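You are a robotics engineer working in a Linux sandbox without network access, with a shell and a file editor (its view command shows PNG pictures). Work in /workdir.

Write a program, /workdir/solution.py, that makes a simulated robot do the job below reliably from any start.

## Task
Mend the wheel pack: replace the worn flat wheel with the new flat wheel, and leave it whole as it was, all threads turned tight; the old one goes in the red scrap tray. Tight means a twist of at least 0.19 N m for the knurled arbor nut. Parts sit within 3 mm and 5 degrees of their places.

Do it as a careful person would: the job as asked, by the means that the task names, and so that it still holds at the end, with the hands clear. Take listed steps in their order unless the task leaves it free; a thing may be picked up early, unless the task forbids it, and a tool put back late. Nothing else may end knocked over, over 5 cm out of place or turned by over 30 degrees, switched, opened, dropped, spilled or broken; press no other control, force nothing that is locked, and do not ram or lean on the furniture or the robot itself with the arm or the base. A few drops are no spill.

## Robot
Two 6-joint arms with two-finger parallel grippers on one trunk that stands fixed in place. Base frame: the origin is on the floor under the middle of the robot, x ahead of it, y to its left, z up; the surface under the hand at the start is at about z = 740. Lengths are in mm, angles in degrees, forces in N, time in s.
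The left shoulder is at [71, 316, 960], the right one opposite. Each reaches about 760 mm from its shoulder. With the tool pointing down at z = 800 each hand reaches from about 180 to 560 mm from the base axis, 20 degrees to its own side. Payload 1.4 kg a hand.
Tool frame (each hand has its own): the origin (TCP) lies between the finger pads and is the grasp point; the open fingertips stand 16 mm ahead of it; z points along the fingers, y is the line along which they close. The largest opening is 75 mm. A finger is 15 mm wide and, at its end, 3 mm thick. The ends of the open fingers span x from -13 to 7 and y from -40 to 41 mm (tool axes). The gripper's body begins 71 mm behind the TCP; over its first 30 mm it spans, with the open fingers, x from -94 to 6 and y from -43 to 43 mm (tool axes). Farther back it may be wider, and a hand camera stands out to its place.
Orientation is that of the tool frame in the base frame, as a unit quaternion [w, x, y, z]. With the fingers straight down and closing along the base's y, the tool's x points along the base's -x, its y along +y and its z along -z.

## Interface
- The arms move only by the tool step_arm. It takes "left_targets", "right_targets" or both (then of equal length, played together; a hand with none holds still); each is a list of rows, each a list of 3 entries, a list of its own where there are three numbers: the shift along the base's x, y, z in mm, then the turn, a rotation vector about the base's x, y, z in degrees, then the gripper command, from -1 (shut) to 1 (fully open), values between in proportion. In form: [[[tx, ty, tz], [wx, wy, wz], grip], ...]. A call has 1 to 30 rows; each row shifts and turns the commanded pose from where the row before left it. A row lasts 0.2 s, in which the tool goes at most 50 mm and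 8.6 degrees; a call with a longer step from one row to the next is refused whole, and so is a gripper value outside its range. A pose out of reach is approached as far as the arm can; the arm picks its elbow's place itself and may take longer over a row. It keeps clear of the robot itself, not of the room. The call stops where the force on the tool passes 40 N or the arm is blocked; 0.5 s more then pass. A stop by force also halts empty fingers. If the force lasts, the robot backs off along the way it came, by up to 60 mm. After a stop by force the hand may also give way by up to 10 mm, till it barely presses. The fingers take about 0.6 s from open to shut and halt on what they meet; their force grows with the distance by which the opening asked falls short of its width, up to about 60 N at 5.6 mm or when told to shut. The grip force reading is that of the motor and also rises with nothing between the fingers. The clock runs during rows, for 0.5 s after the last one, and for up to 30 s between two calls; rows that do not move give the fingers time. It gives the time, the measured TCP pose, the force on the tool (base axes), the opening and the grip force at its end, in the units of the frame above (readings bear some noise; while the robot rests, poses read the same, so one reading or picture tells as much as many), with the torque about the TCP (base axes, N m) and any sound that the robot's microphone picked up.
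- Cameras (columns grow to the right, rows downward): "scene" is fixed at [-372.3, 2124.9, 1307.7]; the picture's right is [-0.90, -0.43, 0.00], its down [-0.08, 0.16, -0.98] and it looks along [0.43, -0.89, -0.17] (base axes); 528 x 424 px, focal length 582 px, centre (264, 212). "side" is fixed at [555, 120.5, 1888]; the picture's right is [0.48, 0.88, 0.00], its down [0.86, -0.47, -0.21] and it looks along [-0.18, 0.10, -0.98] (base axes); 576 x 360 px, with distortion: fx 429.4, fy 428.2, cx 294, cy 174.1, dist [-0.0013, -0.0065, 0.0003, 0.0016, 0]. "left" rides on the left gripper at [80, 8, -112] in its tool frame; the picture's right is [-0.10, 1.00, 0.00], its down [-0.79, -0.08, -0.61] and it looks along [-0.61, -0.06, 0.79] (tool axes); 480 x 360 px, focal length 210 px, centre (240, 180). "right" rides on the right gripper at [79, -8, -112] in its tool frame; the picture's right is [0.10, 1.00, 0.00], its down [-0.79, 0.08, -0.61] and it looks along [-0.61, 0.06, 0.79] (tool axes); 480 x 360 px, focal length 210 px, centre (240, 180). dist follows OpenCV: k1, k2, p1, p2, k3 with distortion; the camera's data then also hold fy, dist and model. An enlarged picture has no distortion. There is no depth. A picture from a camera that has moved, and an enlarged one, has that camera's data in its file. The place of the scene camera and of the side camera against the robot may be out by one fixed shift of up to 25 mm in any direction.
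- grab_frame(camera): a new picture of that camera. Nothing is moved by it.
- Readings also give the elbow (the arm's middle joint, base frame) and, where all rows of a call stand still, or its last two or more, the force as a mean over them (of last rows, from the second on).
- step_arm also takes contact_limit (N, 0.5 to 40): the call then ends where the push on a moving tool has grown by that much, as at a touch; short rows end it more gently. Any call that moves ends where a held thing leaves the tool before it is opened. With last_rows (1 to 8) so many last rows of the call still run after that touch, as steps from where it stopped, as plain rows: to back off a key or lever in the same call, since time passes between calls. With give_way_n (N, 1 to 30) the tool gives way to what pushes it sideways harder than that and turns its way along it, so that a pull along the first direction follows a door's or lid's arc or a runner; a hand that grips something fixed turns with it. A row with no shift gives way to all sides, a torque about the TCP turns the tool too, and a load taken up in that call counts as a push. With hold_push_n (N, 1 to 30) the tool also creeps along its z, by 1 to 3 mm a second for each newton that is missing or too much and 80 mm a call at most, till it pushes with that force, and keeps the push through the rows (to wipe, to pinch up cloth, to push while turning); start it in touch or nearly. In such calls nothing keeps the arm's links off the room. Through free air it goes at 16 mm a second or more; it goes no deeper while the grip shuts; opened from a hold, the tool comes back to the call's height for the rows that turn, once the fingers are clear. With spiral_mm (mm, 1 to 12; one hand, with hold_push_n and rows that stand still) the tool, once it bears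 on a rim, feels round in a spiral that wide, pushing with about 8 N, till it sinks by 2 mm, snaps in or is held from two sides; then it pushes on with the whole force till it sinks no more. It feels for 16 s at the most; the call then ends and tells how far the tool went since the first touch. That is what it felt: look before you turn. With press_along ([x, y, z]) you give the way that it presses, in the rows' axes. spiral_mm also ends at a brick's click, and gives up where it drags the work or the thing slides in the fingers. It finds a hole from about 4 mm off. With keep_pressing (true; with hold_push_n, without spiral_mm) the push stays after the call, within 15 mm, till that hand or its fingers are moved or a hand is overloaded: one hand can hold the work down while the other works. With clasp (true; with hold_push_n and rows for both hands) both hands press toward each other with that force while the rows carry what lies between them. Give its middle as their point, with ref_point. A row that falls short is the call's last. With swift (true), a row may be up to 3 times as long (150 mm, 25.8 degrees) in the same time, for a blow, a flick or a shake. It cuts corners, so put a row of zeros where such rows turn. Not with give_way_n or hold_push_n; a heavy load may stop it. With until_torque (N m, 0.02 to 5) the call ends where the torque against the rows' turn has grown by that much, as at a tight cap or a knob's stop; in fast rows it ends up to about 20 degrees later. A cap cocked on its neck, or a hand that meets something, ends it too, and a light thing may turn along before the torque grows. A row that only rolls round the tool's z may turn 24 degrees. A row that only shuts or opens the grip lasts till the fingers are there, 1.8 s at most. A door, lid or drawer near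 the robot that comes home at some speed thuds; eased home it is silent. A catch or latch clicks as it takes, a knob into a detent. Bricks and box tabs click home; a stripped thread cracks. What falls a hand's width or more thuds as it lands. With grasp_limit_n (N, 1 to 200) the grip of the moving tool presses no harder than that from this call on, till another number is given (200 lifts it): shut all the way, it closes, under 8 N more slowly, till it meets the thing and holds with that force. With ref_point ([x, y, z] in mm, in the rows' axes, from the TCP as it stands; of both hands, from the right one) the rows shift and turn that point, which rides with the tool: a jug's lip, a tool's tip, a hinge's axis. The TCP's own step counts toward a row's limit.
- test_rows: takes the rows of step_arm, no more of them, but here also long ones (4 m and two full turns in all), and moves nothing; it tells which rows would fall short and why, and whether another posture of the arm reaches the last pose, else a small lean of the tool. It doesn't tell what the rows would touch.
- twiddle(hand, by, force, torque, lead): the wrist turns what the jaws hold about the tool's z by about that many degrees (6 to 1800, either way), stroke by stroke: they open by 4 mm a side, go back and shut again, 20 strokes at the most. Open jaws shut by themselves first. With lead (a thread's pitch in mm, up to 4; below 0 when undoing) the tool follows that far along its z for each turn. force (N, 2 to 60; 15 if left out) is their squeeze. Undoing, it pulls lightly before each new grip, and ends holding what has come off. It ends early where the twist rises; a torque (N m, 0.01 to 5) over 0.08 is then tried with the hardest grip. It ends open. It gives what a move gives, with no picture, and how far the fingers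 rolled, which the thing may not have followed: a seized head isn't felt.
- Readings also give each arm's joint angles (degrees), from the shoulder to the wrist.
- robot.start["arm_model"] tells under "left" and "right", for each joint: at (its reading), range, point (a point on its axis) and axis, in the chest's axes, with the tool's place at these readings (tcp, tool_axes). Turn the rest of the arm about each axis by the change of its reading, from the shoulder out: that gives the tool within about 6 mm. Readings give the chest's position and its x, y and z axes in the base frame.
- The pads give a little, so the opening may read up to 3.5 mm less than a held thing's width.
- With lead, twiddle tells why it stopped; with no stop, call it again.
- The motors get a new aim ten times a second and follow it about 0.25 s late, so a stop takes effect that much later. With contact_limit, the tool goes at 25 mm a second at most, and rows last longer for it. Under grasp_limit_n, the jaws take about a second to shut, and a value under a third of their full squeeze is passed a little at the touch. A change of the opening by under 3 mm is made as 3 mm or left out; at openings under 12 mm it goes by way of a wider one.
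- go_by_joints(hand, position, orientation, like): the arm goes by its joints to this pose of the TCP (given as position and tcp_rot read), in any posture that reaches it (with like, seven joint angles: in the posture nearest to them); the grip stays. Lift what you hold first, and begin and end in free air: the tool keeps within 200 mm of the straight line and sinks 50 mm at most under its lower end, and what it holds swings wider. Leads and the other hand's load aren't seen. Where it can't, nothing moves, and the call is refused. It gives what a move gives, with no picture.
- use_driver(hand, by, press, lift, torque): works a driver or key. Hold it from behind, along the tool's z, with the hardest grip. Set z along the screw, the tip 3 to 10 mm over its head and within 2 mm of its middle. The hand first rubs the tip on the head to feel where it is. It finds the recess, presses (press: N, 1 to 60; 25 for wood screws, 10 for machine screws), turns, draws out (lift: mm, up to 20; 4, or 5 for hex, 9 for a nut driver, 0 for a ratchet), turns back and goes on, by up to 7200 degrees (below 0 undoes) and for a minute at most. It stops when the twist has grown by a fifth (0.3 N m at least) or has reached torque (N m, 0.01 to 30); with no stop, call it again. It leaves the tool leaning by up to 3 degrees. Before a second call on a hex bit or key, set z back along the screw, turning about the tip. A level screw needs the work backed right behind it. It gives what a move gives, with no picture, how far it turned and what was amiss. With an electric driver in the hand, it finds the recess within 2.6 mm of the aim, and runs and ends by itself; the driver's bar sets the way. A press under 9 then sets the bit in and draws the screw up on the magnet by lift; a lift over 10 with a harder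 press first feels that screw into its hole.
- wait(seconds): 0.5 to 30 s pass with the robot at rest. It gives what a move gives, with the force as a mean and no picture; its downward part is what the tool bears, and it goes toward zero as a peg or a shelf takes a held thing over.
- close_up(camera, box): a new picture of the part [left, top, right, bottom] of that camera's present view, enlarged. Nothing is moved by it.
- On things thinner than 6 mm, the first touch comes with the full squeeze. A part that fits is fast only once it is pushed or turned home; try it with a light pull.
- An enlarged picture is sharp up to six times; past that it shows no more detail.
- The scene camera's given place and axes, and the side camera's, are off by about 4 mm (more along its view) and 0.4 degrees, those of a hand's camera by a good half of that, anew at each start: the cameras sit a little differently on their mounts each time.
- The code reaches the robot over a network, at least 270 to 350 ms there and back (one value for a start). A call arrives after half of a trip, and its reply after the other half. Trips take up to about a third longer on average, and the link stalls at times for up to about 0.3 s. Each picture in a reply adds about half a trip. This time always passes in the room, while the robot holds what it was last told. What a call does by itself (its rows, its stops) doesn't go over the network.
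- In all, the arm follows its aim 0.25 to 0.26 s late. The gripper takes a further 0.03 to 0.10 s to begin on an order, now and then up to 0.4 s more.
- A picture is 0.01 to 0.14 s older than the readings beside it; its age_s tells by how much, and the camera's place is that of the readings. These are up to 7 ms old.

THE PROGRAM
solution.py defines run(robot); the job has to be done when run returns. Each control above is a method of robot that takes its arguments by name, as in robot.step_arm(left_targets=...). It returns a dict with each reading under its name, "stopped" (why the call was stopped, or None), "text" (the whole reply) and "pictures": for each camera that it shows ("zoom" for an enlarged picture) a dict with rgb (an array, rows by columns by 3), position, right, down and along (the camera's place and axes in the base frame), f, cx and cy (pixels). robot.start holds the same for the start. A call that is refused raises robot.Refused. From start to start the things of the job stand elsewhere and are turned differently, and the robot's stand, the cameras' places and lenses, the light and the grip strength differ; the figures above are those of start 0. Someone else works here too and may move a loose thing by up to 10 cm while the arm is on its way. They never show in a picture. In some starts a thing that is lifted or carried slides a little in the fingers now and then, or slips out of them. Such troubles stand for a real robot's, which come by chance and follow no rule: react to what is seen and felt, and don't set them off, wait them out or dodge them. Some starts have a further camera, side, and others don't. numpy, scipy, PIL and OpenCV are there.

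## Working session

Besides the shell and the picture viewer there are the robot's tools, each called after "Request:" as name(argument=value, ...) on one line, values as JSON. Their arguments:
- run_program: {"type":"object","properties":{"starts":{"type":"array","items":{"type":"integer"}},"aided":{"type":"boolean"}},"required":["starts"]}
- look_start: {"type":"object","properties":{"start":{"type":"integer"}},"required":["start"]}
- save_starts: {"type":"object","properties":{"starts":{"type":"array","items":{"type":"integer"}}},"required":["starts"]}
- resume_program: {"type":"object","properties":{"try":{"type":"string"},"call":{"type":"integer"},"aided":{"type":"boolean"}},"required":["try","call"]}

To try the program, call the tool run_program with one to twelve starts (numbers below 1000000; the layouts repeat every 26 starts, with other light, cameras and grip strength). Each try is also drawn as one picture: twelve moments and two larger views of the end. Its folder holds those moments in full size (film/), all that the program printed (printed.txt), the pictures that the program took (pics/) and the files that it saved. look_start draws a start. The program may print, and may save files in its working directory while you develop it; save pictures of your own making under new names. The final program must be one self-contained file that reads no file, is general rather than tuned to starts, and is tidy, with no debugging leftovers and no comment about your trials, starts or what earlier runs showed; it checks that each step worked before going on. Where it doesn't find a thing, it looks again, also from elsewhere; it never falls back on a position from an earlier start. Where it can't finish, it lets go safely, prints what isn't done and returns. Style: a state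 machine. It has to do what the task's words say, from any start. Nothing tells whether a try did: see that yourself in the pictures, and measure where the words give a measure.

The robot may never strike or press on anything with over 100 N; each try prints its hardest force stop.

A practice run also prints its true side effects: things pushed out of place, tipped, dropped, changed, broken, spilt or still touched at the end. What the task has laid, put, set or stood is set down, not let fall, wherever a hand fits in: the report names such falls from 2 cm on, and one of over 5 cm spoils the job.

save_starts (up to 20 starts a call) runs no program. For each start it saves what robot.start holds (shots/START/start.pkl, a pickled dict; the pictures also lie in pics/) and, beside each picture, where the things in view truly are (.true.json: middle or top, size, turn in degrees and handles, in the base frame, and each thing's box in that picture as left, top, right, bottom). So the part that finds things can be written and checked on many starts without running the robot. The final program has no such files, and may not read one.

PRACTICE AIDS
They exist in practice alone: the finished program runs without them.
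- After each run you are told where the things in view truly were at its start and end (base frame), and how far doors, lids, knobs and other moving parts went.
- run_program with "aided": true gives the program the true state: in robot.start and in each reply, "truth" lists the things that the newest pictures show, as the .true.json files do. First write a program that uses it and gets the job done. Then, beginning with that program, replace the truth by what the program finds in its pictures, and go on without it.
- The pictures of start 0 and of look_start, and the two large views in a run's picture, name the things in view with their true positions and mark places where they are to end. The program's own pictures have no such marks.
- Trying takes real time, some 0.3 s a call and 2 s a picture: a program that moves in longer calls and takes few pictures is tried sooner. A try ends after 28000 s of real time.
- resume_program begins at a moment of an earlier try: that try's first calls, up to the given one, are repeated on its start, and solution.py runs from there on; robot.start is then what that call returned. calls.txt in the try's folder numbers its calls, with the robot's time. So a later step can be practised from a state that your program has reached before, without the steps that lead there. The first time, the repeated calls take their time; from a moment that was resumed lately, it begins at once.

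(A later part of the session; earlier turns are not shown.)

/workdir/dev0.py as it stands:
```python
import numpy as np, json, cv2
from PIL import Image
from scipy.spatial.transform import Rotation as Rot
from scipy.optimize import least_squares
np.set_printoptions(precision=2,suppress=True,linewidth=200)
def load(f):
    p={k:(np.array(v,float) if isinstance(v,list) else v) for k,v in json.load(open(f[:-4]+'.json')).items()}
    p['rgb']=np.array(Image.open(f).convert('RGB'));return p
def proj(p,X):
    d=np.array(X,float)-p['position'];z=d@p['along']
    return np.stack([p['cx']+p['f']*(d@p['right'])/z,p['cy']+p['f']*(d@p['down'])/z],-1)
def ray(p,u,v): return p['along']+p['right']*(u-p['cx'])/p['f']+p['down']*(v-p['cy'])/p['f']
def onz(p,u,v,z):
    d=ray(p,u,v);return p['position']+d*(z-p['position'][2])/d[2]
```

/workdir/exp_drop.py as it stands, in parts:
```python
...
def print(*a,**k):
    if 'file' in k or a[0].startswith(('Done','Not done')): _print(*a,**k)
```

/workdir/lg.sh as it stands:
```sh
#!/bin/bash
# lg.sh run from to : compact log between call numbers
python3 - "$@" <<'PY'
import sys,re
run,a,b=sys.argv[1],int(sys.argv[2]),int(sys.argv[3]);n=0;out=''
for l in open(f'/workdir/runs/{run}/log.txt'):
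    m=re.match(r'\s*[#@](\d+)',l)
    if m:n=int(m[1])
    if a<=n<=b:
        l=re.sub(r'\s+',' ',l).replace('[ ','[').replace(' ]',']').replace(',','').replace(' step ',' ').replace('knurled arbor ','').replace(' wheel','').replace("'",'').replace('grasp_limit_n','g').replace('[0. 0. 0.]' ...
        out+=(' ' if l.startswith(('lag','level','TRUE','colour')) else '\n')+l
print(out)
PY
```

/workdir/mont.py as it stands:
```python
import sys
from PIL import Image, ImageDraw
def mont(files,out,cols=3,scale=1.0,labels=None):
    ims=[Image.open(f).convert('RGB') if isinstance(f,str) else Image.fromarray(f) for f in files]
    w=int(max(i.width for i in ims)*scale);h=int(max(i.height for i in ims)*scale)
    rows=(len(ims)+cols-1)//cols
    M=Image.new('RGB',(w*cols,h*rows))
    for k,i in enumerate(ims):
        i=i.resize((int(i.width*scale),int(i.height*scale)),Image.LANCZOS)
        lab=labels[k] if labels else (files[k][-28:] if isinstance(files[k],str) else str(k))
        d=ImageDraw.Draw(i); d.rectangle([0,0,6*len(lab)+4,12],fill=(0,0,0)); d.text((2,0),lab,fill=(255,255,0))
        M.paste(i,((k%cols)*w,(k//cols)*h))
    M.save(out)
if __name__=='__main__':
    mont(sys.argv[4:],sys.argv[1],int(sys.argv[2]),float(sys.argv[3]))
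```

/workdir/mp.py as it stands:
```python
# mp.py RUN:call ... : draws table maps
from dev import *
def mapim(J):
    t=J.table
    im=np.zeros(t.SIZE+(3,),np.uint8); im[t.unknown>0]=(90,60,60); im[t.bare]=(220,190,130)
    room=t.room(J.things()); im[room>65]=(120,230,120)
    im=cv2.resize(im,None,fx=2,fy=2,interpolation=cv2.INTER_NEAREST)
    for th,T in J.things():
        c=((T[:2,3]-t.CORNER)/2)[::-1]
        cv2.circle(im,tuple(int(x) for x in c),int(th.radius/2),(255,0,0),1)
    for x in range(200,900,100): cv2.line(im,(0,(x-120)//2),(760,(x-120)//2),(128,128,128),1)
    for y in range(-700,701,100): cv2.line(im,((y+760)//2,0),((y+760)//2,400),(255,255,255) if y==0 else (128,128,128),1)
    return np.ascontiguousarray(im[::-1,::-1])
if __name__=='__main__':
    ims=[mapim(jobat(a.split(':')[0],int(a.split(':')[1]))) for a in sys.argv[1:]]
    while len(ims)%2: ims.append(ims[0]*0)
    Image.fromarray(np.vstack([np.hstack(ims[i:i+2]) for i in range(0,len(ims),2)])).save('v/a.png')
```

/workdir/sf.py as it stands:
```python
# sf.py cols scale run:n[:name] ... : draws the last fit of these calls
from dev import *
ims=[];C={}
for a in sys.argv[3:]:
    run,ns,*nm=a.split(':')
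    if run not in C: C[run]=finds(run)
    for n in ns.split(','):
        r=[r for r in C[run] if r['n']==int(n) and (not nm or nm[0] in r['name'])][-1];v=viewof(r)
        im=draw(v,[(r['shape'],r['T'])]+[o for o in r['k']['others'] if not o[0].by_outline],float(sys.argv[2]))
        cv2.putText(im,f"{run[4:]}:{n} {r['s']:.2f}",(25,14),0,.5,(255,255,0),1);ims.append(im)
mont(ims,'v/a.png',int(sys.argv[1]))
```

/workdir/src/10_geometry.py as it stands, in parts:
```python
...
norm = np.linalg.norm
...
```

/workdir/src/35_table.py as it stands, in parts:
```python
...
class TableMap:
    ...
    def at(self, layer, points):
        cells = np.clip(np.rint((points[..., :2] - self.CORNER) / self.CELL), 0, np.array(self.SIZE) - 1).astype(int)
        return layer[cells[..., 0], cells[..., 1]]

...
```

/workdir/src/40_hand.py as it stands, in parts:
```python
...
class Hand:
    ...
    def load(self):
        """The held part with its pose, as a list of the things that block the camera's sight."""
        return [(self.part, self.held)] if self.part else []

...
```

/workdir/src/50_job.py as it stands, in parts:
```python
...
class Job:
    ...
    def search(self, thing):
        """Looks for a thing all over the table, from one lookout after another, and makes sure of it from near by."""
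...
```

```bash
cd /workdir && python3 - <<'EOF'
import re,glob,numpy as np
np.set_printoptions(precision=1,suppress=True,linewidth=200)
D={}
for f in sorted(glob.glob('runs/019*/log.txt')):
    if '200' in f: continue
    L=open(f).read().split('\n');st='';k=0
    for i,l in enumerate(L):
        m=re.match(r'== (\w+)',l)
        if m: st=m[1];k=0
        m=re.match(r'#(\d+) t\d+ step (\w) n(\d+) \[(.*?)\] \[(.*?)\].*?-> \[(.*?)\].* w ([\d.]+)',l)
        if m:
            lag=re.search(r'lag \[(.*?)\] \[(.*?)\]',L[i+1]);k+=1
            if st in('survey','trace','pick_up','pull_off','set_down','inspect'):
                D.setdefault((st,min(k,9) if st in('pick_up','pull_off') else 0,float(m[7])>50),[]).append(np.array((lag[1]+' '+lag[2]).split(),float))
for k,v in sorted(D.items()):
    if k[2]: print(k,len(v),np.mean(v,0),np.std(v,0),np.abs(v).max(0))
EOF
./lg.sh 019_start200 189 200 | grep -v find | cut -c1-220
```

```text
('inspect', 0, True) 44 [ 0.2 -0.1  0.1  0.   0.   0. ] [1.1 0.7 1.  0.2 0.1 0.2] [3.1 1.9 2.9 0.4 0.3 0.4]
('pick_up', 1, True) 74 [ 0.   0.2  0.3  0.1  0.  -0. ] [1.  0.8 1.1 0.2 0.2 0.2] [2.9 2.2 3.5 0.6 0.5 0.6]
('pick_up', 2, True) 73 [-0.1  0.1  0.7 -0.  -0.1 -0.1] [0.8 0.9 1.  0.2 0.2 0.2] [2.2 3.1 3.  0.5 0.6 0.6]
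('pick_up', 3, True) 73 [ 0.   0.1  0.8 -0.1 -0.1 -0.1] [0.7 0.8 0.8 0.2 0.2 0.2] [2.8 2.9 2.9 0.6 0.4 0.3]
('pick_up', 4, True) 68 [ 0.1 -0.   1.  -0.1 -0.  -0.1] [0.7 0.8 0.7 0.2 0.2 0.2] [2.8 2.4 3.1 0.6 0.4 0.3]
('pick_up', 5, True) 23 [ 0.2  0.   0.8 -0.   0.1 -0. ] [0.9 0.9 0.6 0.2 0.2 0.1] [2.8 2.6 2.  0.5 0.4 0.3]
('pick_up', 6, True) 1 [-0.7 -0.2  0.1 -0.2  0.1 -0. ] [0. 0. 0. 0. 0. 0.] [0.7 0.2 0.1 0.2 0.1 0. ]
('pull_off', 1, True) 44 [-0.1 -0.1  0.6 -0.1 -0.1  0. ] [1.  0.9 1.1 0.1 0.2 0.1] [2.2 2.2 3.2 0.4 0.5 0.4]
('pull_off', 2, True) 44 [-0.   0.1  1.   0.1 -0.1  0. ] [0.8 0.5 0.7 0.2 0.2 0.1] [1.9 1.4 3.1 0.4 0.4 0.2]
('pull_off', 3, True) 44 [-0.2 -0.   0.8  0.1  0.   0. ] [0.8 0.5 0.8 0.2 0.2 0.1] [2.1 1.5 2.9 0.4 0.3 0.4]
('pull_off', 4, True) 4 [ 0.8 -0.1 -0.8  0.1 -0.   0.1] [1.2 0.7 1.1 0.1 0.1 0.1] [2.6 1.2 1.5 0.3 0.2 0.2]
('pull_off', 5, True) 1 [-0.3  0.2 -1.8  0.3  0.1  0.2] [0. 0. 0. 0. 0. 0.] [0.3 0.2 1.8 0.3 0.1 0.2]
('set_down', 0, True) 116 [-0.  0.  0.  0. -0. -0.] [0.6 0.8 1.4 0.2 0.2 0.1] [1.8 4.5 3.  1.4 0.4 0.3]
('survey', 0, True) 172 [-0.2  0.   0.3 -0.   0.  -0. ] [0.8 0.7 0.8 0.1 0.2 0.2] [2.8 2.3 2.9 0.4 0.8 0.6]
('trace', 0, True) 5 [ 0.8  0.8  0.6 -0.  -0.1  0. ] [0.4 1.1 1.2 0.3 0.1 0.2] [1.3 2.1 2.9 0.4 0.2 0.3]

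#189 t344 l n2 [0. 0. -4.] 0 -> [323.0 312.9 763.8] F [-3.5 0.4 16.9] T [-0.28 -0.03 -0.04] w 38.2 52.4 lag [-2.5 -0.7 2.1] [-0.09 0.35 0.07]
#190 t346 l n2 [0. 0. -4.] 0 -> [321.6 312.9 761.7] F [-6.8 0.5 29.0] T [-0.14 -0.28 -0.08] w 38.2 51.8 lag [-3.9 -0.7 4.] [-0.1 0.93 0.07]
#191 t347 l n2 [0. 0. -4.] 0 -> [322.7 312.7 763.4] F [-3.4 -0.5 17.6] T [-0.3 -0.01 -0.05] w 38.2 51.6 stopped in row 2 (left hand): the force on the tool passed its limit at 45 N (the readings are from after the stop);
!! set_down Setback("the left hand didnt get there: stopped in row 2 (left hand): the force on the tool passed its limit at 45 N (the readings are from after the stop); the commanded pose is now the measured one")
== recover (call 191 cpu 36) [worn flat] [bevel]
#192 t349 l n8 [0. 0. 47.3] 0 -> [319.4 311.8 806.1] F [0.1 0.6 -2.8] T [-0.02 -0.08 -0.05] w 38.2 51.6 [stops so far: 1 the hardest at 45 N] lag [-3.3 -0.9 -4.6] [-0. 0.68 -0.12]
== set_down (call 192 cpu 36) [worn flat] [bevel]
#193 t351 l n3 [2.8 0.9 -5.] [0.2 -0.7 -0.1] -> [322.4 313.4 802.3] F [-0.3 -0.1 -0.7] T [0.0 0.05 0.02] w 38.2 51.5 [stops so far: 1 the hardest at 45 N] lag [-3.1 -0.2 -3.4] [-0.08 0.93 0.]
#196 t353 l n3 [0.1 -0.1 -24.3] 0 -> [321.7 313.1 778.6] F [-5.2 0.1 1.3] T [-0.02 0.11 -0.06] w 38.2 51.9 [stops so far: 1 the hardest at 45 N] lag [-3.9 -0.4 -2.8] [0.08 0.82 -0.21]
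#197 t355 l n4 [0. 0. -16.] 0 -> [321.5 312.8 763.9] F [-3.3 2.4 11.5] T [-0.35 -0.25 -0.08] w 38.2 52.1 [stops so far: 1 the hardest at 45 N] lag [-4.1 -0.7 -1.5] [0.07 0.93 -0.21]
#198 t356 l n1 [0. 0. -4.] 0 -> [321.0 313.0 762.8] F [-7.0 0.1 26.7] T [0.01 -0.3 0.0] w 38.2 52.2 [stops so far: 1 the hardest at 45 N] lag [-4.6 -0.5 1.4] [0.09 1.04 -0.32]
#199 t357 l n1 [-4.6 -0.5 1.4] [0.1 1. -0.3] -> [320.9 313.3 763.3] F [-5.1 0.1 16.0] T [-0.01 -0.26 0.0] w 38.2 52.2 [stops so far: 1 the hardest at 45 N] lag [-0.1 0.3 0.5] [-0.03 -0.07 0.09]
#200 t359 l n2 0 0 -> [321.4 312.9 764.3] F [0.1 0.9 1.0] T [0.0 0.01 0.02] w 56.3 0.0 [stops so far: 1 the hardest at 45 N] lag [0.4 -0.1 1.5] [-0.01 -0.18 -0.02]
```

```bash
cd /workdir && ./lg.sh 024_start219 236 260 | cut -c1-250; ./lg.sh 024_start223 345 358 | cut -c1-250
```

```text
#236 t414 l n8 [-126.2 -39.7 39.9] [0.5 0.1 -7.7] -> [425.5 223.2 941.7] F [-1.0 2.1 -1.5] T [-0.02 0.04 -0.05] w 75.1 0.1 lag [0.1 0. -0.4] [0.05 0.3 0.06]
@237 find worn flat span 40 s=0.25 at [534.79 192.78 900.91] d [12.94 -6.62 24.27] rot [1.37 -6.53 0.]
@237 find worn flat span 40 s=0.39 at [519.13 190.8 930.21] d [-2.72 -8.59 32.57] rot [-3.43 -6.71 0.]
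@237 find worn flat span 8 s=0.40 at [517. 191.54 931.63] d [-2.13 0.74 1.42] rot [3.95 -0.75 0.51]
@239 find worn flat span 35 s=0.52 at [481.79 150.06 751.91] d [-6.21 2.06 11.91] rot [2.12 -0.97 0.]
@239 find worn flat span 35 s=0.81 at [481.56 149.71 761.94] d [-6.44 1.71 0.94] rot [2.18 -0.98 0.]
@239 find worn flat span 8 s=0.81 at [481.56 149.71 761.95] d [-0.01 0. 0.01] rot [0.01 0. 0.] colour dark 7 12
== pick_up (call 239 cpu 41) [] []
#240 t422 l n10 [-124.1 99.4 85.] [-1.3 -5.9 0.2] -> [304.2 323.4 1028.6] F [2.3 0.7 1.4] T [0.04 -0.02 0.02] w 75.1 0.1 lag [2.9 0.8 1.5] [0.24 0.19 0.29]
#241 t428 r n25 [156.7 480.1 -189.5] [7.4 -7.2 50.] -> [457.5 158.5 842.2] F [-6.1 -7.0 -0.2] T [-0.03 -0.05 -0.02] w 55.9 0.0 lag [1.3 -0.7 0.7] [-0.05 -0.32 0.01]
@242 find worn flat span 45 s=0.83 at [481.82 176. 760.96] d [0.27 26.29 -0.99] rot [3.81 -2.86 -0.04]
@242 find worn flat span 45 s=0.56 at [482.48 177.06 751.17] d [0.56 26.54 10.2] rot [3.84 -2.86 -0.04]
@242 find worn flat span 8 s=0.83 at [481.83 176.01 760.96] d [0. 0. -0.] rot [0. -0. -0.] colour dark 7 12
== pick_up (call 242 cpu 44) [] []
#243 t432 r n4 [-0.1 25.4 -1.9] [3.7 -3. 1.7] -> [456.6 184.0 838.9] F [0.3 -0.2 0.1] T [-0.02 -0.01 0.04] w 55.9 0.1 lag [0.5 -0.6 -0.7] [-0.03 -0.13 -0.13]
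@244 find worn flat span 45 s=0.85 at [480.93 176.15 761.12] d [-0.9 0.14 0.16] rot [0.31 0.19 0.04]
@244 find worn flat span 45 s=0.55 at [481.58 177.27 751.29] d [-1.65 -0.93 11.17] rot [0.3 0.16 0.04]
@244 find worn flat span 8 s=0.85 at [480.93 176.15 761.12] d [0. 0. -0.] rot 0 colour dark 7 12
#245 t434 r n5 [-0.9 0.1 -42.7] [-1.2 1.5 0.] -> [455.6 185.0 796.9] F [-6.6 -8.7 0.8] T [0.0 -0.06 -0.01] w 55.9 0.1 lag [0.4 0.3 0.] [0.16 -0.25 -0.11]
@246 find worn flat span 10 s=0.85 at [478.94 173.98 760.3] d [-1.99 -2.16 -0.82] rot [-0.09 -0.06 -0.01]
@246 find worn flat span 10 s=0.57 at [479.62 175.09 750.49] d [-2.64 -3.37 10.2] rot [-0.09 -0.07 -0.01] colour dark 7 12
#247 t437 r n3 [-2. -2.1 -21.8] [-0.1 -0.1 0.] -> [454.0 183.8 780.0] F [-3.0 -3.1 5.1] T [-0.08 -0.1 -0.05] w 55.9 0.1 lag [0.8 1.2 4.9] [0.66 -0.46 -0.28]
@248 find worn flat span 6 s=0.86 at [479.34 174.25 759.26] d [0.39 0.27 -1.04] rot [0.14 0.48 0.06]
@248 find worn flat span 6 s=0.30 at [478.32 170.43 749.28] d [-1.98 -5.83 9.81] rot [3. 0.28 0.23] colour dark 6 10
#249 t439 r n1 [-1.4 -1.9 -5.8] [0.2 0.5 0.] -> [455.9 184.0 778.6] F [-7.3 -8.6 9.6] T [-0.03 -0.23 -0.13] w 55.9 0.1 lag [4.1 3.3 9.3] [1.01 -1.52 -0.06]
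@250 find worn flat span 6 s=0.85 at [481.14 174.76 758.28] d [1.81 0.5 -0.97] rot [0.04 0.2 0.02]
@250 find worn flat span 6 s=0.30 at [479.93 170.3 748.49] d [-0.58 -6.28 10.07] rot [2.57 0.24 0.17] colour dark 7 10
#251 t441 r n1 [-0.4 -1.4 -0.9] [0. 0.2 0.] -> [456.3 184.0 778.9] F [1.9 2.9 9.7] T [-0.13 -0.19 -0.05] w 55.9 0.0 lag [4.9 4.7 10.5] [1.16 -1.84 -0.34]
@252 find worn flat span 6 s=0.86 at [481.25 174.59 758.59] d [0.1 -0.17 0.3] rot [0.1 0.43 0.05]
@252 find worn flat span 6 s=0.30 at [480.26 171.62 748.29] d [-1.99 -5.48 10.85] rot [2.98 -0.22 0.13] colour dark 6 10
#253 t443 r n1 [0.1 -0.2 0.6] [0.1 0.5 0.] -> [457.0 183.8 779.5] F [-0.2 -0.3 6.0] T [-0.1 -0.15 -0.1] w 55.9 0.0 lag [5.5 4.7 10.5] [1. -1.73 0.02]
@254 find worn flat span 6 s=0.85 at [482.07 174.38 758.58] d [0.82 -0.21 -0.01] rot [0.01 0.05 0.01]
@254 find worn flat span 6 s=0.30 at [481.07 171.1 748.36] d [-1.11 -5.86 10.62] rot [2.99 -0.41 0.09] colour dark 6 10
#255 t445 r n1 [0.9 -0.2 0.] 0 -> [457.4 183.4 779.4] F [-6.0 -5.7 7.2] T [-0.08 -0.16 -0.09] w 55.9 0.1 lag [5. 4.5 10.4] [1.07 -1.44 0.11]
@256 find worn flat span 6 s=0.86 at [482.69 174.22 758.66] d [0.63 -0.16 0.08] rot [-0.01 0. 0.]
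@256 find worn flat span 6 s=0.30 at [481.71 170.83 748.5] d [-1.29 -5.93 10.76] rot [2.91 -0.39 0.08] colour dark 7 10
#257 t447 r n1 [0.6 -0.1 0.] 0 -> [457.9 183.2 779.3] F [-6.7 -5.6 8.6] T [-0.03 -0.22 -0.1] w 55.9 0.2 lag [4.9 4.4 10.3] [1.17 -1.38 0.14]
@258 find worn flat span 6 s=0.86 at [482.82 174.12 758.41] d [0.12 -0.11 -0.24] rot [-0.03 0.02 0.]
@258 find worn flat span 6 s=0.29 at [481.9 171.25 748.07] d [-1.71 -5.35 10.26] rot [2.95 -0.67 0.05] colour dark 7 10
#259 t449 r n1 [0.1 -0.1 -0.2] 0 -> [457.7 183.5 779.2] F [-6.8 -6.8 9.0] T [-0.09 -0.21 -0.13] w 55.9 0.1 lag [4.6 4.8 10.4] [1.11 -1.29 0.16]
!! pick_up Setback(no hold on the worn flat)
== recover (call 259 cpu 49) [] []
Traceback (most recent call last):
File "solution.py" line 1850 in run
try: J.run(J.survey)
~~~~~^^^^^^^^^^
File "solution.py" line 952 in run
following = state()
File "solution.py" line 1752 in g
_pk.dump((_REC[0].nname_state(self))_ST);_ST.flush()
~~~~~~^^^^^^
File "solution.py" line 1772 in _state
return zlib.compress(_pk.dumps(dict(job={k:_enc(v) for kv in J.__dict__.items() if k!=robot}hands=[{k:_enc(v) for kv in h.__dict__.items() if k not in(robotlens)} for h in J.hands]lens=[(h.lens.widthh.lens.heighth.lens.fh.lens.centre) for h in J.hand
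~~~~~~~~~^^^^^^^^^^^^^^^^^^^^^^^^^^^^^^^^^^^^^^^^^^^^^^^^^^^^^^^^^^^^^^^^^^^^^^^^^^^^^^^^^^^^^^^^^^^^^^^^^^^^^^^^^^^^^^^^^^^^^^^^^^^^^^^^^^^^^^^^^^^^^^^^^^^^^^^^^^^^^^^^^^^^^^^^^^^^^^^^^^^^^^^^^^^^^^^^^^^^^^^^^^^^^^^^^^^^^^^^^^^^^^^^^^^^^^^^^^^^^^
_pickle.PicklingError: Cant pickle <class <run_path>.Hand>: import of module <run_path> failed

{step_arm: array([160.  495.59]) close_up: array([81.  100.3]) grab_frame: array([18.  29.58])} cpu 48.555326899

@345 find pack span 8 s=0.74 at [553.17 312.02 741.14] d [0.18 -0.28 1.14] rot [-0.1 -0.71 -0.02] colour green 9 10 level 43.8 TRUE new flat [553.0 315.0 794.0] -4.0 0 [784.0 805.0]
== pick_up (call 345 cpu 53) [new flat] []
#346 t592 l n18 [-145.5 300.5 3.8] [1.2 -0.6 25.6] -> [406.9 614.1 828.4] F [-2.7 -1.3 1.1] T [0.01 0.0 0.02] w 56.0 0.0 lag [0.4 -1.6 -0.] [0.11 0.09 -0.1]
@347 find bevel span 45 s=0.10 at [448.06 612.09 770.92] d [40.16 -2.56 30.92] rot [-1.65 -21.51 0.05]
@347 find bevel span 8 s=0.18 at [469.29 617.35 764.28] d [21.23 5.26 -6.64] rot [2.79 -0.38 1.11]
@349 find bevel span 35 s=0.82 at [503.08 633.45 741.51] d [-0.92 1.45 1.51] rot [-1.2 -0.99 0.]
@349 find bevel span 8 s=0.82 at [503.08 633.45 741.51] d [-0. -0. 0.] rot [-0. -0. -0.] colour brown 9 9
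== pick_up (call 349 cpu 54) [new flat] []
#350 t597 l n10 [95.9 18.3 0.3] [9.7 -6.2 59.9] -> [501.7 633.6 828.2] F [7.8 5.9 0.0] T [-0.04 0.08 -0.05] w 56.0 0.0 lag [-0.7 -0.4 -0.5] [-0.16 0.27 -0.19]
@351 find bevel span 45 s=0.83 at [500.14 640.97 740.07] d [-1.42 5.67 0.07] rot [0.14 0.61 -0.]
@351 find bevel span 8 s=0.83 at [500.14 640.97 740.07] d [-0. -0. 0.] rot [0. -0. -0.] colour brown 12 12
#352 t600 l n5 [-0.5 5.4 -42.9] [-1.1 2.2 -0.1] -> [499.4 637.5 781.1] F [6.8 4.4 -1.2] T [-0.02 0.06 0.03] w 56.0 0.1 lag [-2.5 -1.9 -4.7] [-0.87 1.15 0.12]
@353 find bevel span 10 s=0.85 at [490.7 637.51 728.3] d [-10.38 -3.24 -11.7] rot [-1.52 2.08 0.] colour brown 12 12
#354 t602 l n4 [-8.3 -1.7 -33.] [-1.5 2.1 0.] -> [493.7 635.1 762.1] F [-6.9 -5.8 12.4] T [0.0 -0.51 -0.01] w 55.7 0.1 lag [0.1 -2.6 9.3] [-0.18 0.28 -0.1]
@355 find bevel span 6 s=0.25 at [499.28 632.8 750.99] d [6.53 -6.2 10.99] rot [1.6 -2.04 -0.]
@357 find bevel span 35 s=0.82 at [501.07 644.97 750.53] d [-2.93 -15.03 10.53] rot [1.19 -1.9 -0.]
@357 find bevel span 8 s=0.82 at [501.08 644.97 750.53] d [0. 0. -0.] rot [0. -0.01 0.] colour brown 9 10
!! pick_up Setback(no hold on the bevel)
== recover (call 357 cpu 56) [new flat] []
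Traceback (most recent call last):
File "solution.py" line 1850 in run
try: J.run(J.survey)
~~~~~^^^^^^^^^^
File "solution.py" line 952 in run
following = state()
File "solution.py" line 1752 in g
_pk.dump((_REC[0].nname_state(self))_ST);_ST.flush()
~~~~~~^^^^^^
File "solution.py" line 1772 in _state
return zlib.compress(_pk.dumps(dict(job={k:_enc(v) for kv in J.__dict__.items() if k!=robot}hands=[{k:_enc(v) for kv in h.__dict__.items() if k not in(robotlens)} for h in J.hands]lens=[(h.lens.widthh.lens.heighth.lens.fh.lens.centre) for h in J.hand
~~~~~~~~~^^^^^^^^^^^^^^^^^^^^^^^^^^^^^^^^^^^^^^^^^^^^^^^^^^^^^^^^^^^^^^^^^^^^^^^^^^^^^^^^^^^^^^^^^^^^^^^^^^^^^^^^^^^^^^^^^^^^^^^^^^^^^^^^^^^^^^^^^^^^^^^^^^^^^^^^^^^^^^^^^^^^^^^^^^^^^^^^^^^^^^^^^^^^^^^^^^^^^^^^^^^^^^^^^^^^^^^^^^^^^^^^^^^^^^^^^^^^^^
_pickle.PicklingError: Cant pickle <class <run_path>.Hand>: import of module <run_path> failed

{step_arm: array([218.  663.82]) close_up: array([118.  150.59]) grab_frame: array([21.  35.76])} cpu 55.747252939
```

```bash
cd /workdir && rm -f v/a.png; python3 sf.py 3 1 024_start223:351,353,355 024_start219:246,248,250; ls runs/024_start223 runs/024_start223/film | tr '\n' ' '
```

```text
runs/024_start223: calls.txt film film.png finds.pkl log.txt pics printed.txt solution.py states.pkl views.pkl  runs/024_start223/film: 00_0s.png 01_32s.png 02_60s.png 03_84s.png 04_109s.png 05_137s.png 06_194s.png 07_244s.png 08_307s.png 09_384s.png 10_504s.png 11_604s.png 
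```

View /workdir/v/a.png

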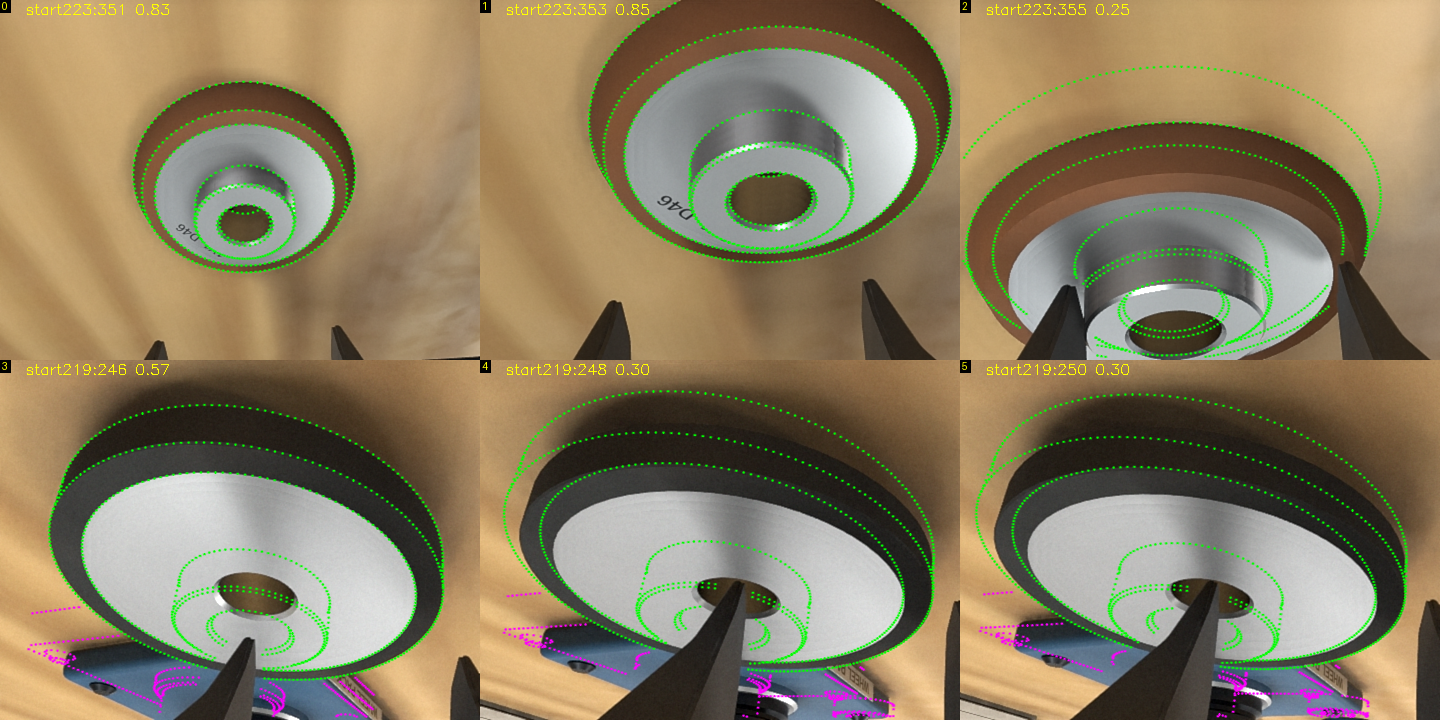

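```bash
cd /workdir && rm -f v/a.png; python3 mp.py 024_start223:349; python3 -c "
from PIL import Image
a=Image.open('v/a.png').convert('RGB');b=Image.open('runs/024_start223/film/11_604s.png').convert('RGB');c=Image.open('runs/024_start223/film.png').convert('RGB');print(a.size,b.size,c.size)
c=c.crop((0,c.size[1]*6//10,c.size[0],c.size[1]))
W=max(a.size[0]+b.size[0],c.size[0]);H=max(a.size[1],b.size[1])
o=Image.new('RGB',(W,H+c.size[1]));o.paste(a,(0,0));o.paste(b,(a.size[0],0));o.paste(c,(0,H));o.save('v/a.png')"; grep -E "^(35[0-5]) " runs/024_start223/calls.txt | cut -c1-200
```

```text
(1520, 400) (640, 400) (1280, 1000)
350 597.2 s step_arm
351 597.5 s close_up
352 599.9 s step_arm
353 600.3 s close_up
354 602.4 s step_arm
355 602.7 s close_up
```

View /workdir/v/a.png

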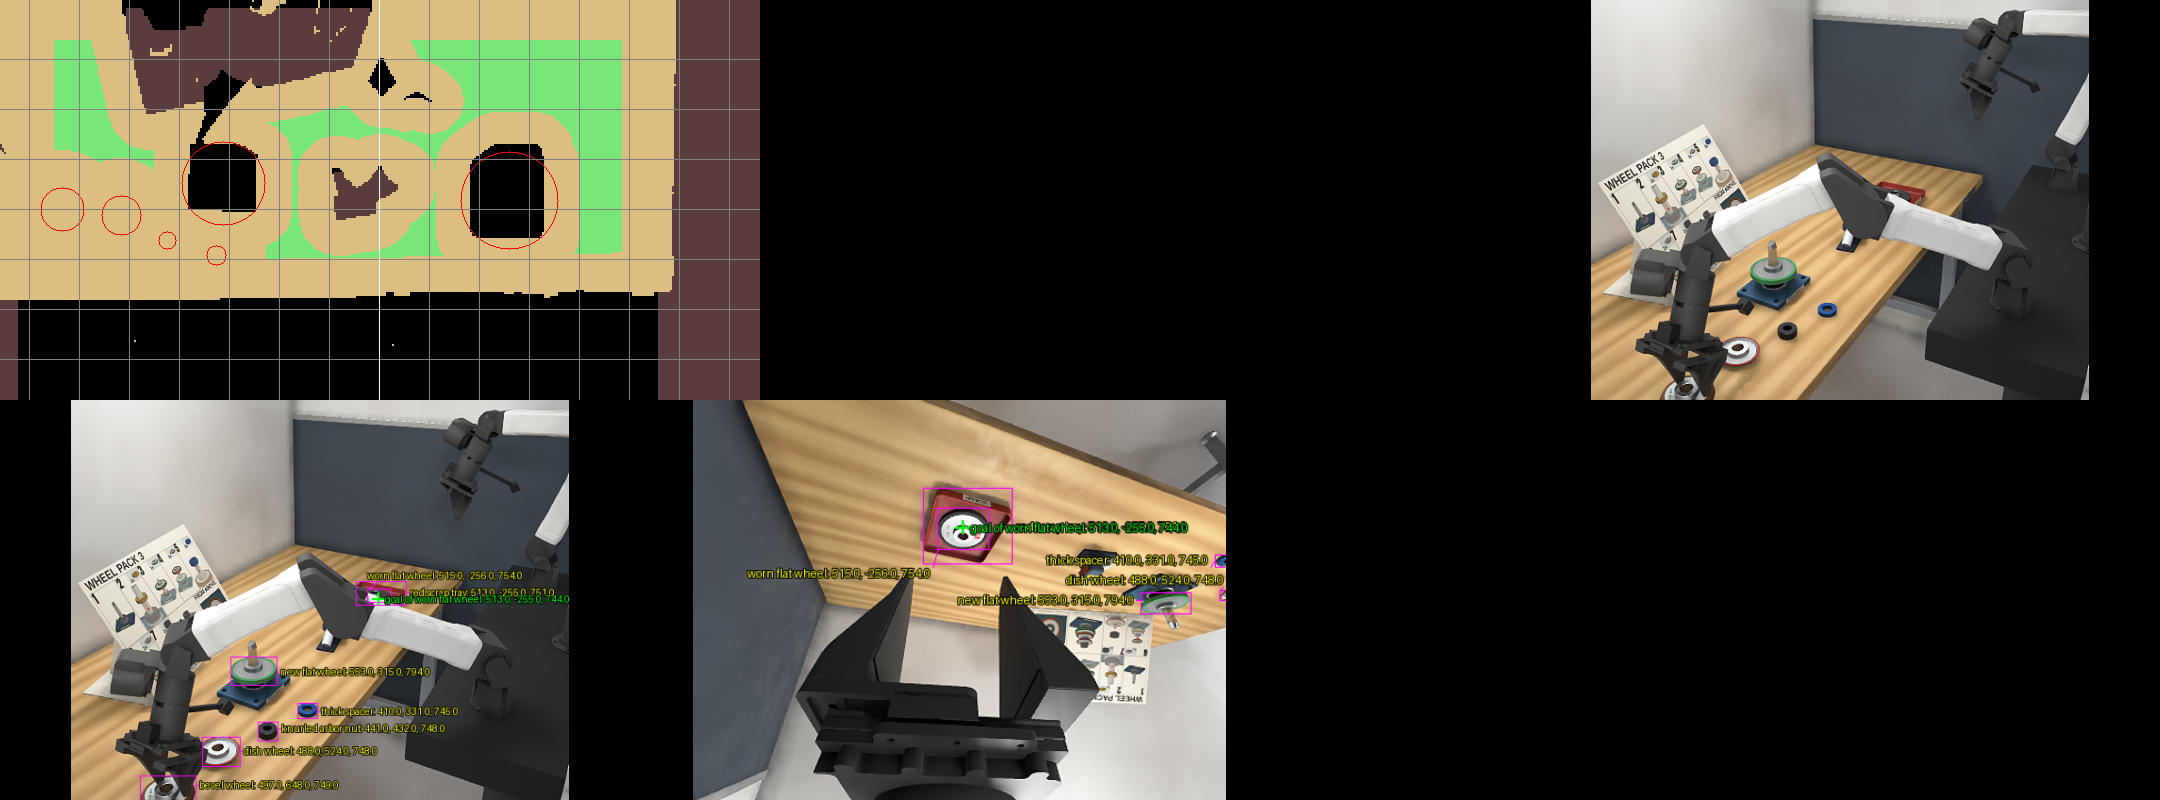

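```bash
cd /workdir && ls runs/024_start223/pics | tail -12 | tr '\n' ' '; python3 - <<'EOF'
import json,glob,numpy as np
fs=sorted(glob.glob('/workdir/runs/024_start223/pics/*.json'))[-7:]
for f in fs:
    d=json.load(open(f));print(f[-20:],{k:v for k,v in d.items() if k in('position','age_s','along','time')})
print(d.keys())
EOF
sed -n 1,40p dev.py | cut -c1-200
```

```text
395_zoom.json 395_zoom.png 397_zoom.json 397_zoom.png 399_zoom.json 399_zoom.png 401_zoom.json 401_zoom.png 402_left.json 402_left.png 403_zoom.json 403_zoom.png 3/pics/394_left.json {'position': [309.0, 572.2, 916.2], 'along': [0.7304, 0.3111, -0.608], 'age_s': 0.027}
3/pics/395_zoom.json {'position': [309.0, 572.2, 916.2], 'along': [0.7305, 0.3111, -0.6079], 'age_s': 0.03}
3/pics/397_zoom.json {'position': [487.3, 513.7, 893.9], 'along': [0.0991, 0.8861, -0.4528], 'age_s': 0.028}
3/pics/399_zoom.json {'position': [491.2, 521.5, 854.3], 'along': [0.0781, 0.8763, -0.4754], 'age_s': 0.033}
3/pics/401_zoom.json {'position': [484.9, 518.8, 834.8], 'along': [0.0661, 0.8659, -0.4958], 'age_s': 0.055}
3/pics/402_left.json {'position': [484.9, 518.8, 834.8], 'along': [0.0661, 0.8659, -0.4958], 'age_s': 0.045}
3/pics/403_zoom.json {'position': [484.9, 518.8, 834.8], 'along': [0.0661, 0.8659, -0.4958], 'age_s': 0.025}
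dict_keys(['position', 'right', 'down', 'along', 'f', 'cx', 'cy', 'age_s'])
import glob,json,pickle,sys,time
from PIL import Image
for _f in sorted(glob.glob('/workdir/src/[1-8]*.py')): exec(compile(open(_f).read(),_f,'exec'))
from dev0 import load
from mont import mont
np.set_printoptions(precision=2,suppress=True,linewidth=200)
def draw(v,items,S=2):
    im=cv2.resize(v.rgb,None,fx=S,fy=S,interpolation=cv2.INTER_CUBIC)
    cols=[(0,255,0),(255,0,255),(0,255,255),(255,255,0)]
    for k,(sh,T) in enumerate(items):
        C=inverse(v.camera)@T
        p,t,_=v.outline(sh,C,[o for j,o in enumerate(items) if j!=k])
        for u in v.pixels(apply(C,p)): cv2.circle(im,tuple(np.rint(((u+.5)*S-.5)*16).astype(int)),int(10*S**.5),cols[k%4],-1,cv2.LINE_AA,4)
    return im
def toolof(o,h):
    w,x,y,z=o[h+'_tcp_rot'];return pose(o[h+'_position'],Rotation.from_quat([x,y,z,w]).as_matrix())
def camof(p): return pose(p['position'],Rotation.from_matrix(np.array([p['right'],p['down'],p['along']]).T).as_matrix())
def _sh(d):
    s=Shape();s.__dict__.update(d);s.cones=[tuple(c)+(0,)*(5-len(c)) for c in s.cones];return s
def finds(run):
    out=[];f=open(f'/workdir/runs/{run}/finds.pkl','rb')
    while True:
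        try: r=pickle.load(f)
        except Exception: break
        r['shape']=_sh(r['shape'])
        if 'others' in r['k']: r['k']['others']=[(_sh(o),w) for o,w in r['k']['others']]
        r['name']=getattr(r['shape'],'name','stand');out.append(r)
    return out
def viewof(r):
    C=r['camera']
    return View(dict(rgb=cv2.imdecode(r['png'],1),f=r['f'],cx=r['centre'][0]+.5,cy=r['centre'][1]+.5,right=C[:3,0],down=C[:3,1],along=C[:3,2],position=C[:3,3]),FH(r['tool'],C,r['opening'],r.get('wood'
def truth(s):
    out={}
    for f in glob.glob(f'/workdir/shots/{s%26}/**/*.true.json',recursive=True):
        for t in json.load(open(f))['things']:
            if 'centre' in t: out[t['name']]=t
    return out
def states(run):
    f=open(f'/workdir/runs/{run}/states.pkl','rb');S=[]
    while True:
```

```bash
cd /workdir && cat > settle.py <<'EOF'
import json,glob,re,sys,numpy as np
np.set_printoptions(precision=1,suppress=True,linewidth=200)
rows=[]
for run in sorted(sum([glob.glob(f'runs/{b}_start*') for b in sys.argv[1:]],[])):
    fs=sorted(glob.glob(run+'/pics/*_zoom.json'),key=lambda f:int(f.split('/')[-1].split('_')[0]))
    cs=[int(l.split()[0]) for l in open(run+'/calls.txt') if 'close_up' in l]
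    if len(fs)!=len(cs): print(run,len(fs),len(cs));continue
    step={};fd={};st='';S={}
    for l in open(run+'/log.txt'):
        m=re.match(r'== (\w+)',l)
        if m: st=m[1]
        m=re.match(r'#(\d+) t\d+ step (\w).*?-> \[(.*?)\]',l)
        if m: step[int(m[1])]=(m[2],np.array(m[3].split(','),float),st)
        m=re.match(r'\s+@(\d+) find (.*) span (\S+) s=(\S+) at.*d \[(.*?)\]',l)
        if m: fd.setdefault(int(m[1]),(m[2],m[3],float(m[4]),np.array(m[5].split(),float)))
    P={}
    for f,c in zip(fs,cs):
        if c-1 in step and c in fd:
            d=json.load(open(f));R=np.array([d['right'],d['down'],d['along']]).T
            P.setdefault(step[c-1][0],[]).append((c,R.T@(step[c-1][1]-d['position'])))
    for h,v in P.items():
        med=np.median([x for _,x in v],0)
        for c,x in v: rows.append((np.linalg.norm(x-med),run[5:],c,step[c-1][2],fd[c]))
m=np.array([r[0] for r in rows]);print(len(m),[(t,(m>t).sum()) for t in(.5,1,1.5,2,3)])
for r in sorted(rows,key=lambda r:-r[0])[:22]: print(round(r[0],1),*r[1:4],*r[4])
print('big d')
for r in rows:
    if float(r[4][1])<=10 and r[4][2]>.6 and np.linalg.norm(r[4][3])>8 and 'finger' not in r[4][0]: print(round(r[0],1),*r[1:4],*r[4])
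EOF
python3 settle.py 016 018 019 024 | cut -c1-160 | head -70
```

```text
8080 [(0.5, np.int64(2915)), (1, np.int64(681)), (1.5, np.int64(145)), (2, np.int64(48)), (3, np.int64(22))]
647.4 016_start17 573 inspect red scrap tray 40 0.83 [-0.1  0.8 -0.3]
646.8 016_start9 560 inspect red scrap tray 40 0.82 [ 5.9 -3.5 -3.4]
645.0 016_start11 521 inspect red scrap tray 40 0.82 [ 1.9 -3.7  1.6]
643.5 016_start16 549 inspect red scrap tray 40 0.82 [ 3.7 -8.7 -1.3]
641.1 016_start13 553 inspect red scrap tray 40 0.65 [42.8 41.7 -2.1]
639.5 016_start14 493 inspect red scrap tray 40 0.82 [ 3.4 -2.2  2.9]
636.9 016_start10 497 inspect red scrap tray 40 0.75 [15.3  2.5 -7.6]
632.5 016_start12 494 inspect red scrap tray 40 0.78 [  9.9   4.4 -12.5]
629.7 016_start5 496 inspect red scrap tray 40 0.82 [ 2.3 -3.9 -0.2]
6.7 018_start131 32 survey new flat wheel 40 0.35 [34.8 21.8 15.4]
6.0 016_start9 459 screw_on wheel pack 8 0.74 [0.7 1.1 1.9]
5.7 018_start145 314 pick_up new flat wheel 10 0.26 [ -5.5   9.4 -10.5]
4.6 024_start223 353 pick_up bevel wheel 10 0.85 [-10.4  -3.2 -11.7]
4.0 016_start9 412 slip_on knurled arbor nut 5 0.8 [-0.1 -0.   0.1]
3.6 019_start209 422 slip_on knurled arbor nut 5 0.84 [-0.1 -0.1  0.1]
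3.6 024_start217 556 screw_on wheel pack 8 0.79 [ 0.6 -0.5  0.6]
3.6 016_start9 446 screw_on wheel pack 8 0.27 [15.9  4.5 -6. ]
3.6 024_start212 512 screw_on wheel pack 8 0.76 [0.5 0.1 0.4]
3.5 018_start145 1630 tighten wheel pack 8 0.74 [0.6 0.5 1. ]
3.3 016_start9 453 screw_on wheel pack 8 0.75 [-13.2   0.4 -10.6]
3.1 019_start209 32 survey new flat wheel 40 0.82 [12.1 17.6  7.6]
3.1 016_start17 238 pick_up worn flat wheel 30 0.1 [-10.4  33.2  19.2]
big d
0.6 016_start10 493 tighten wheel pack 8 0.69 [6.  5.4 0.6]
0.9 016_start17 482 start_thread wheel pack 8 0.68 [9.6 0.7 0.5]
0.9 016_start17 484 screw_on wheel pack 8 0.74 [-9.1 -3.2 -0.3]
0.2 016_start5 35 unscrew wheel pack 8 0.76 [ 3.  -7.5  0.9]
1.1 016_start5 39 unscrew wheel pack 8 0.73 [-9.3  6.6  0.1]
0.8 016_start5 411 start_thread wheel pack 8 0.62 [-15.2  -1.   -0.1]
1.4 016_start9 430 screw_on wheel pack 8 0.82 [-8.8 -1.4  0.6]
2.2 016_start9 436 screw_on wheel pack 8 0.76 [-13.2  -0.3  -8.3]
2.8 016_start9 441 screw_on wheel pack 8 0.77 [-8.  -1.1 -4.8]
3.3 016_start9 453 screw_on wheel pack 8 0.75 [-13.2   0.4 -10.6]
2.5 016_start9 464 screw_on wheel pack 8 0.78 [-8.2 -0.1 -5.9]
1.4 016_start9 469 screw_on wheel pack 8 0.7 [11.8 -0.4  9.4]
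0.8 018_start130 46 unscrew wheel pack 8 0.73 [-3.6  8.9 -2.5]
0.7 018_start130 50 unscrew wheel pack 8 0.7 [ 5.3 -6.2 -1.3]
0.9 018_start133 46 unscrew wheel pack 8 0.83 [  4.5 -12.1   0. ]
0.3 018_start133 141 pull_off wheel pack 8 0.82 [ 0.8 -9.4  4.5]
0.3 018_start133 165 pull_off wheel pack 8 0.8 [  2.9 -10.7   2.1]
0.4 018_start145 343 pick_up new flat wheel 10 0.77 [7.4 2.  8.6]
0.5 018_start150 51 unscrew wheel pack 8 0.81 [-4.5  6.6 -0.4]
1.8 019_start202 51 unscrew wheel pack 8 0.74 [-5.2  6.2  0.3]
0.8 019_start202 440 start_thread wheel pack 8 0.71 [-9.4  0.6  1. ]
1.3 019_start202 442 screw_on wheel pack 8 0.73 [10.   0.1 -0.2]
1.0 019_start205 440 start_thread wheel pack 8 0.76 [-8.   0.2  1.1]
0.9 019_start205 442 screw_on wheel pack 8 0.77 [7.7 2.6 0.3]
0.2 019_start208 46 unscrew wheel pack 8 0.82 [-3.8  8.1 -2.1]
0.7 019_start208 50 unscrew wheel pack 8 0.77 [ 6.  -6.8 -0.9]
0.9 019_start208 411 start_thread wheel pack 8 0.72 [12.3 -0.2  1.1]
1.9 019_start208 413 screw_on wheel pack 8 0.74 [-12.3  -2.2   0.3]
0.2 019_start208 515 tighten wheel pack 8 0.77 [8.9 7.8 2.2]
0.2 019_start211 46 unscrew wheel pack 8 0.78 [  4.8 -11.2   0.1]
0.4 019_start211 146 pull_off wheel pack 8 0.79 [ 1.1 -9.   3.8]
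1.0 019_start211 168 pull_off wheel pack 8 0.77 [  2.6 -10.6   2.5]
0.2 024_start213 47 unscrew wheel pack 8 0.72 [ 2.4 -7.8  2. ]
1.1 024_start213 51 unscrew wheel pack 8 0.7 [-8.2  7.8 -0.3]
0.8 024_start213 424 start_thread wheel pack 8 0.68 [-14.    1.8   0.8]
0.6 024_start213 426 screw_on wheel pack 8 0.71 [14.4  0.3  0.2]
0.1 024_start217 244 pull_off wheel pack 8 0.83 [5.9 7.5 0.7]
4.6 024_start223 353 pick_up bevel wheel 10 0.85 [-10.4  -3.2 -11.7]
```

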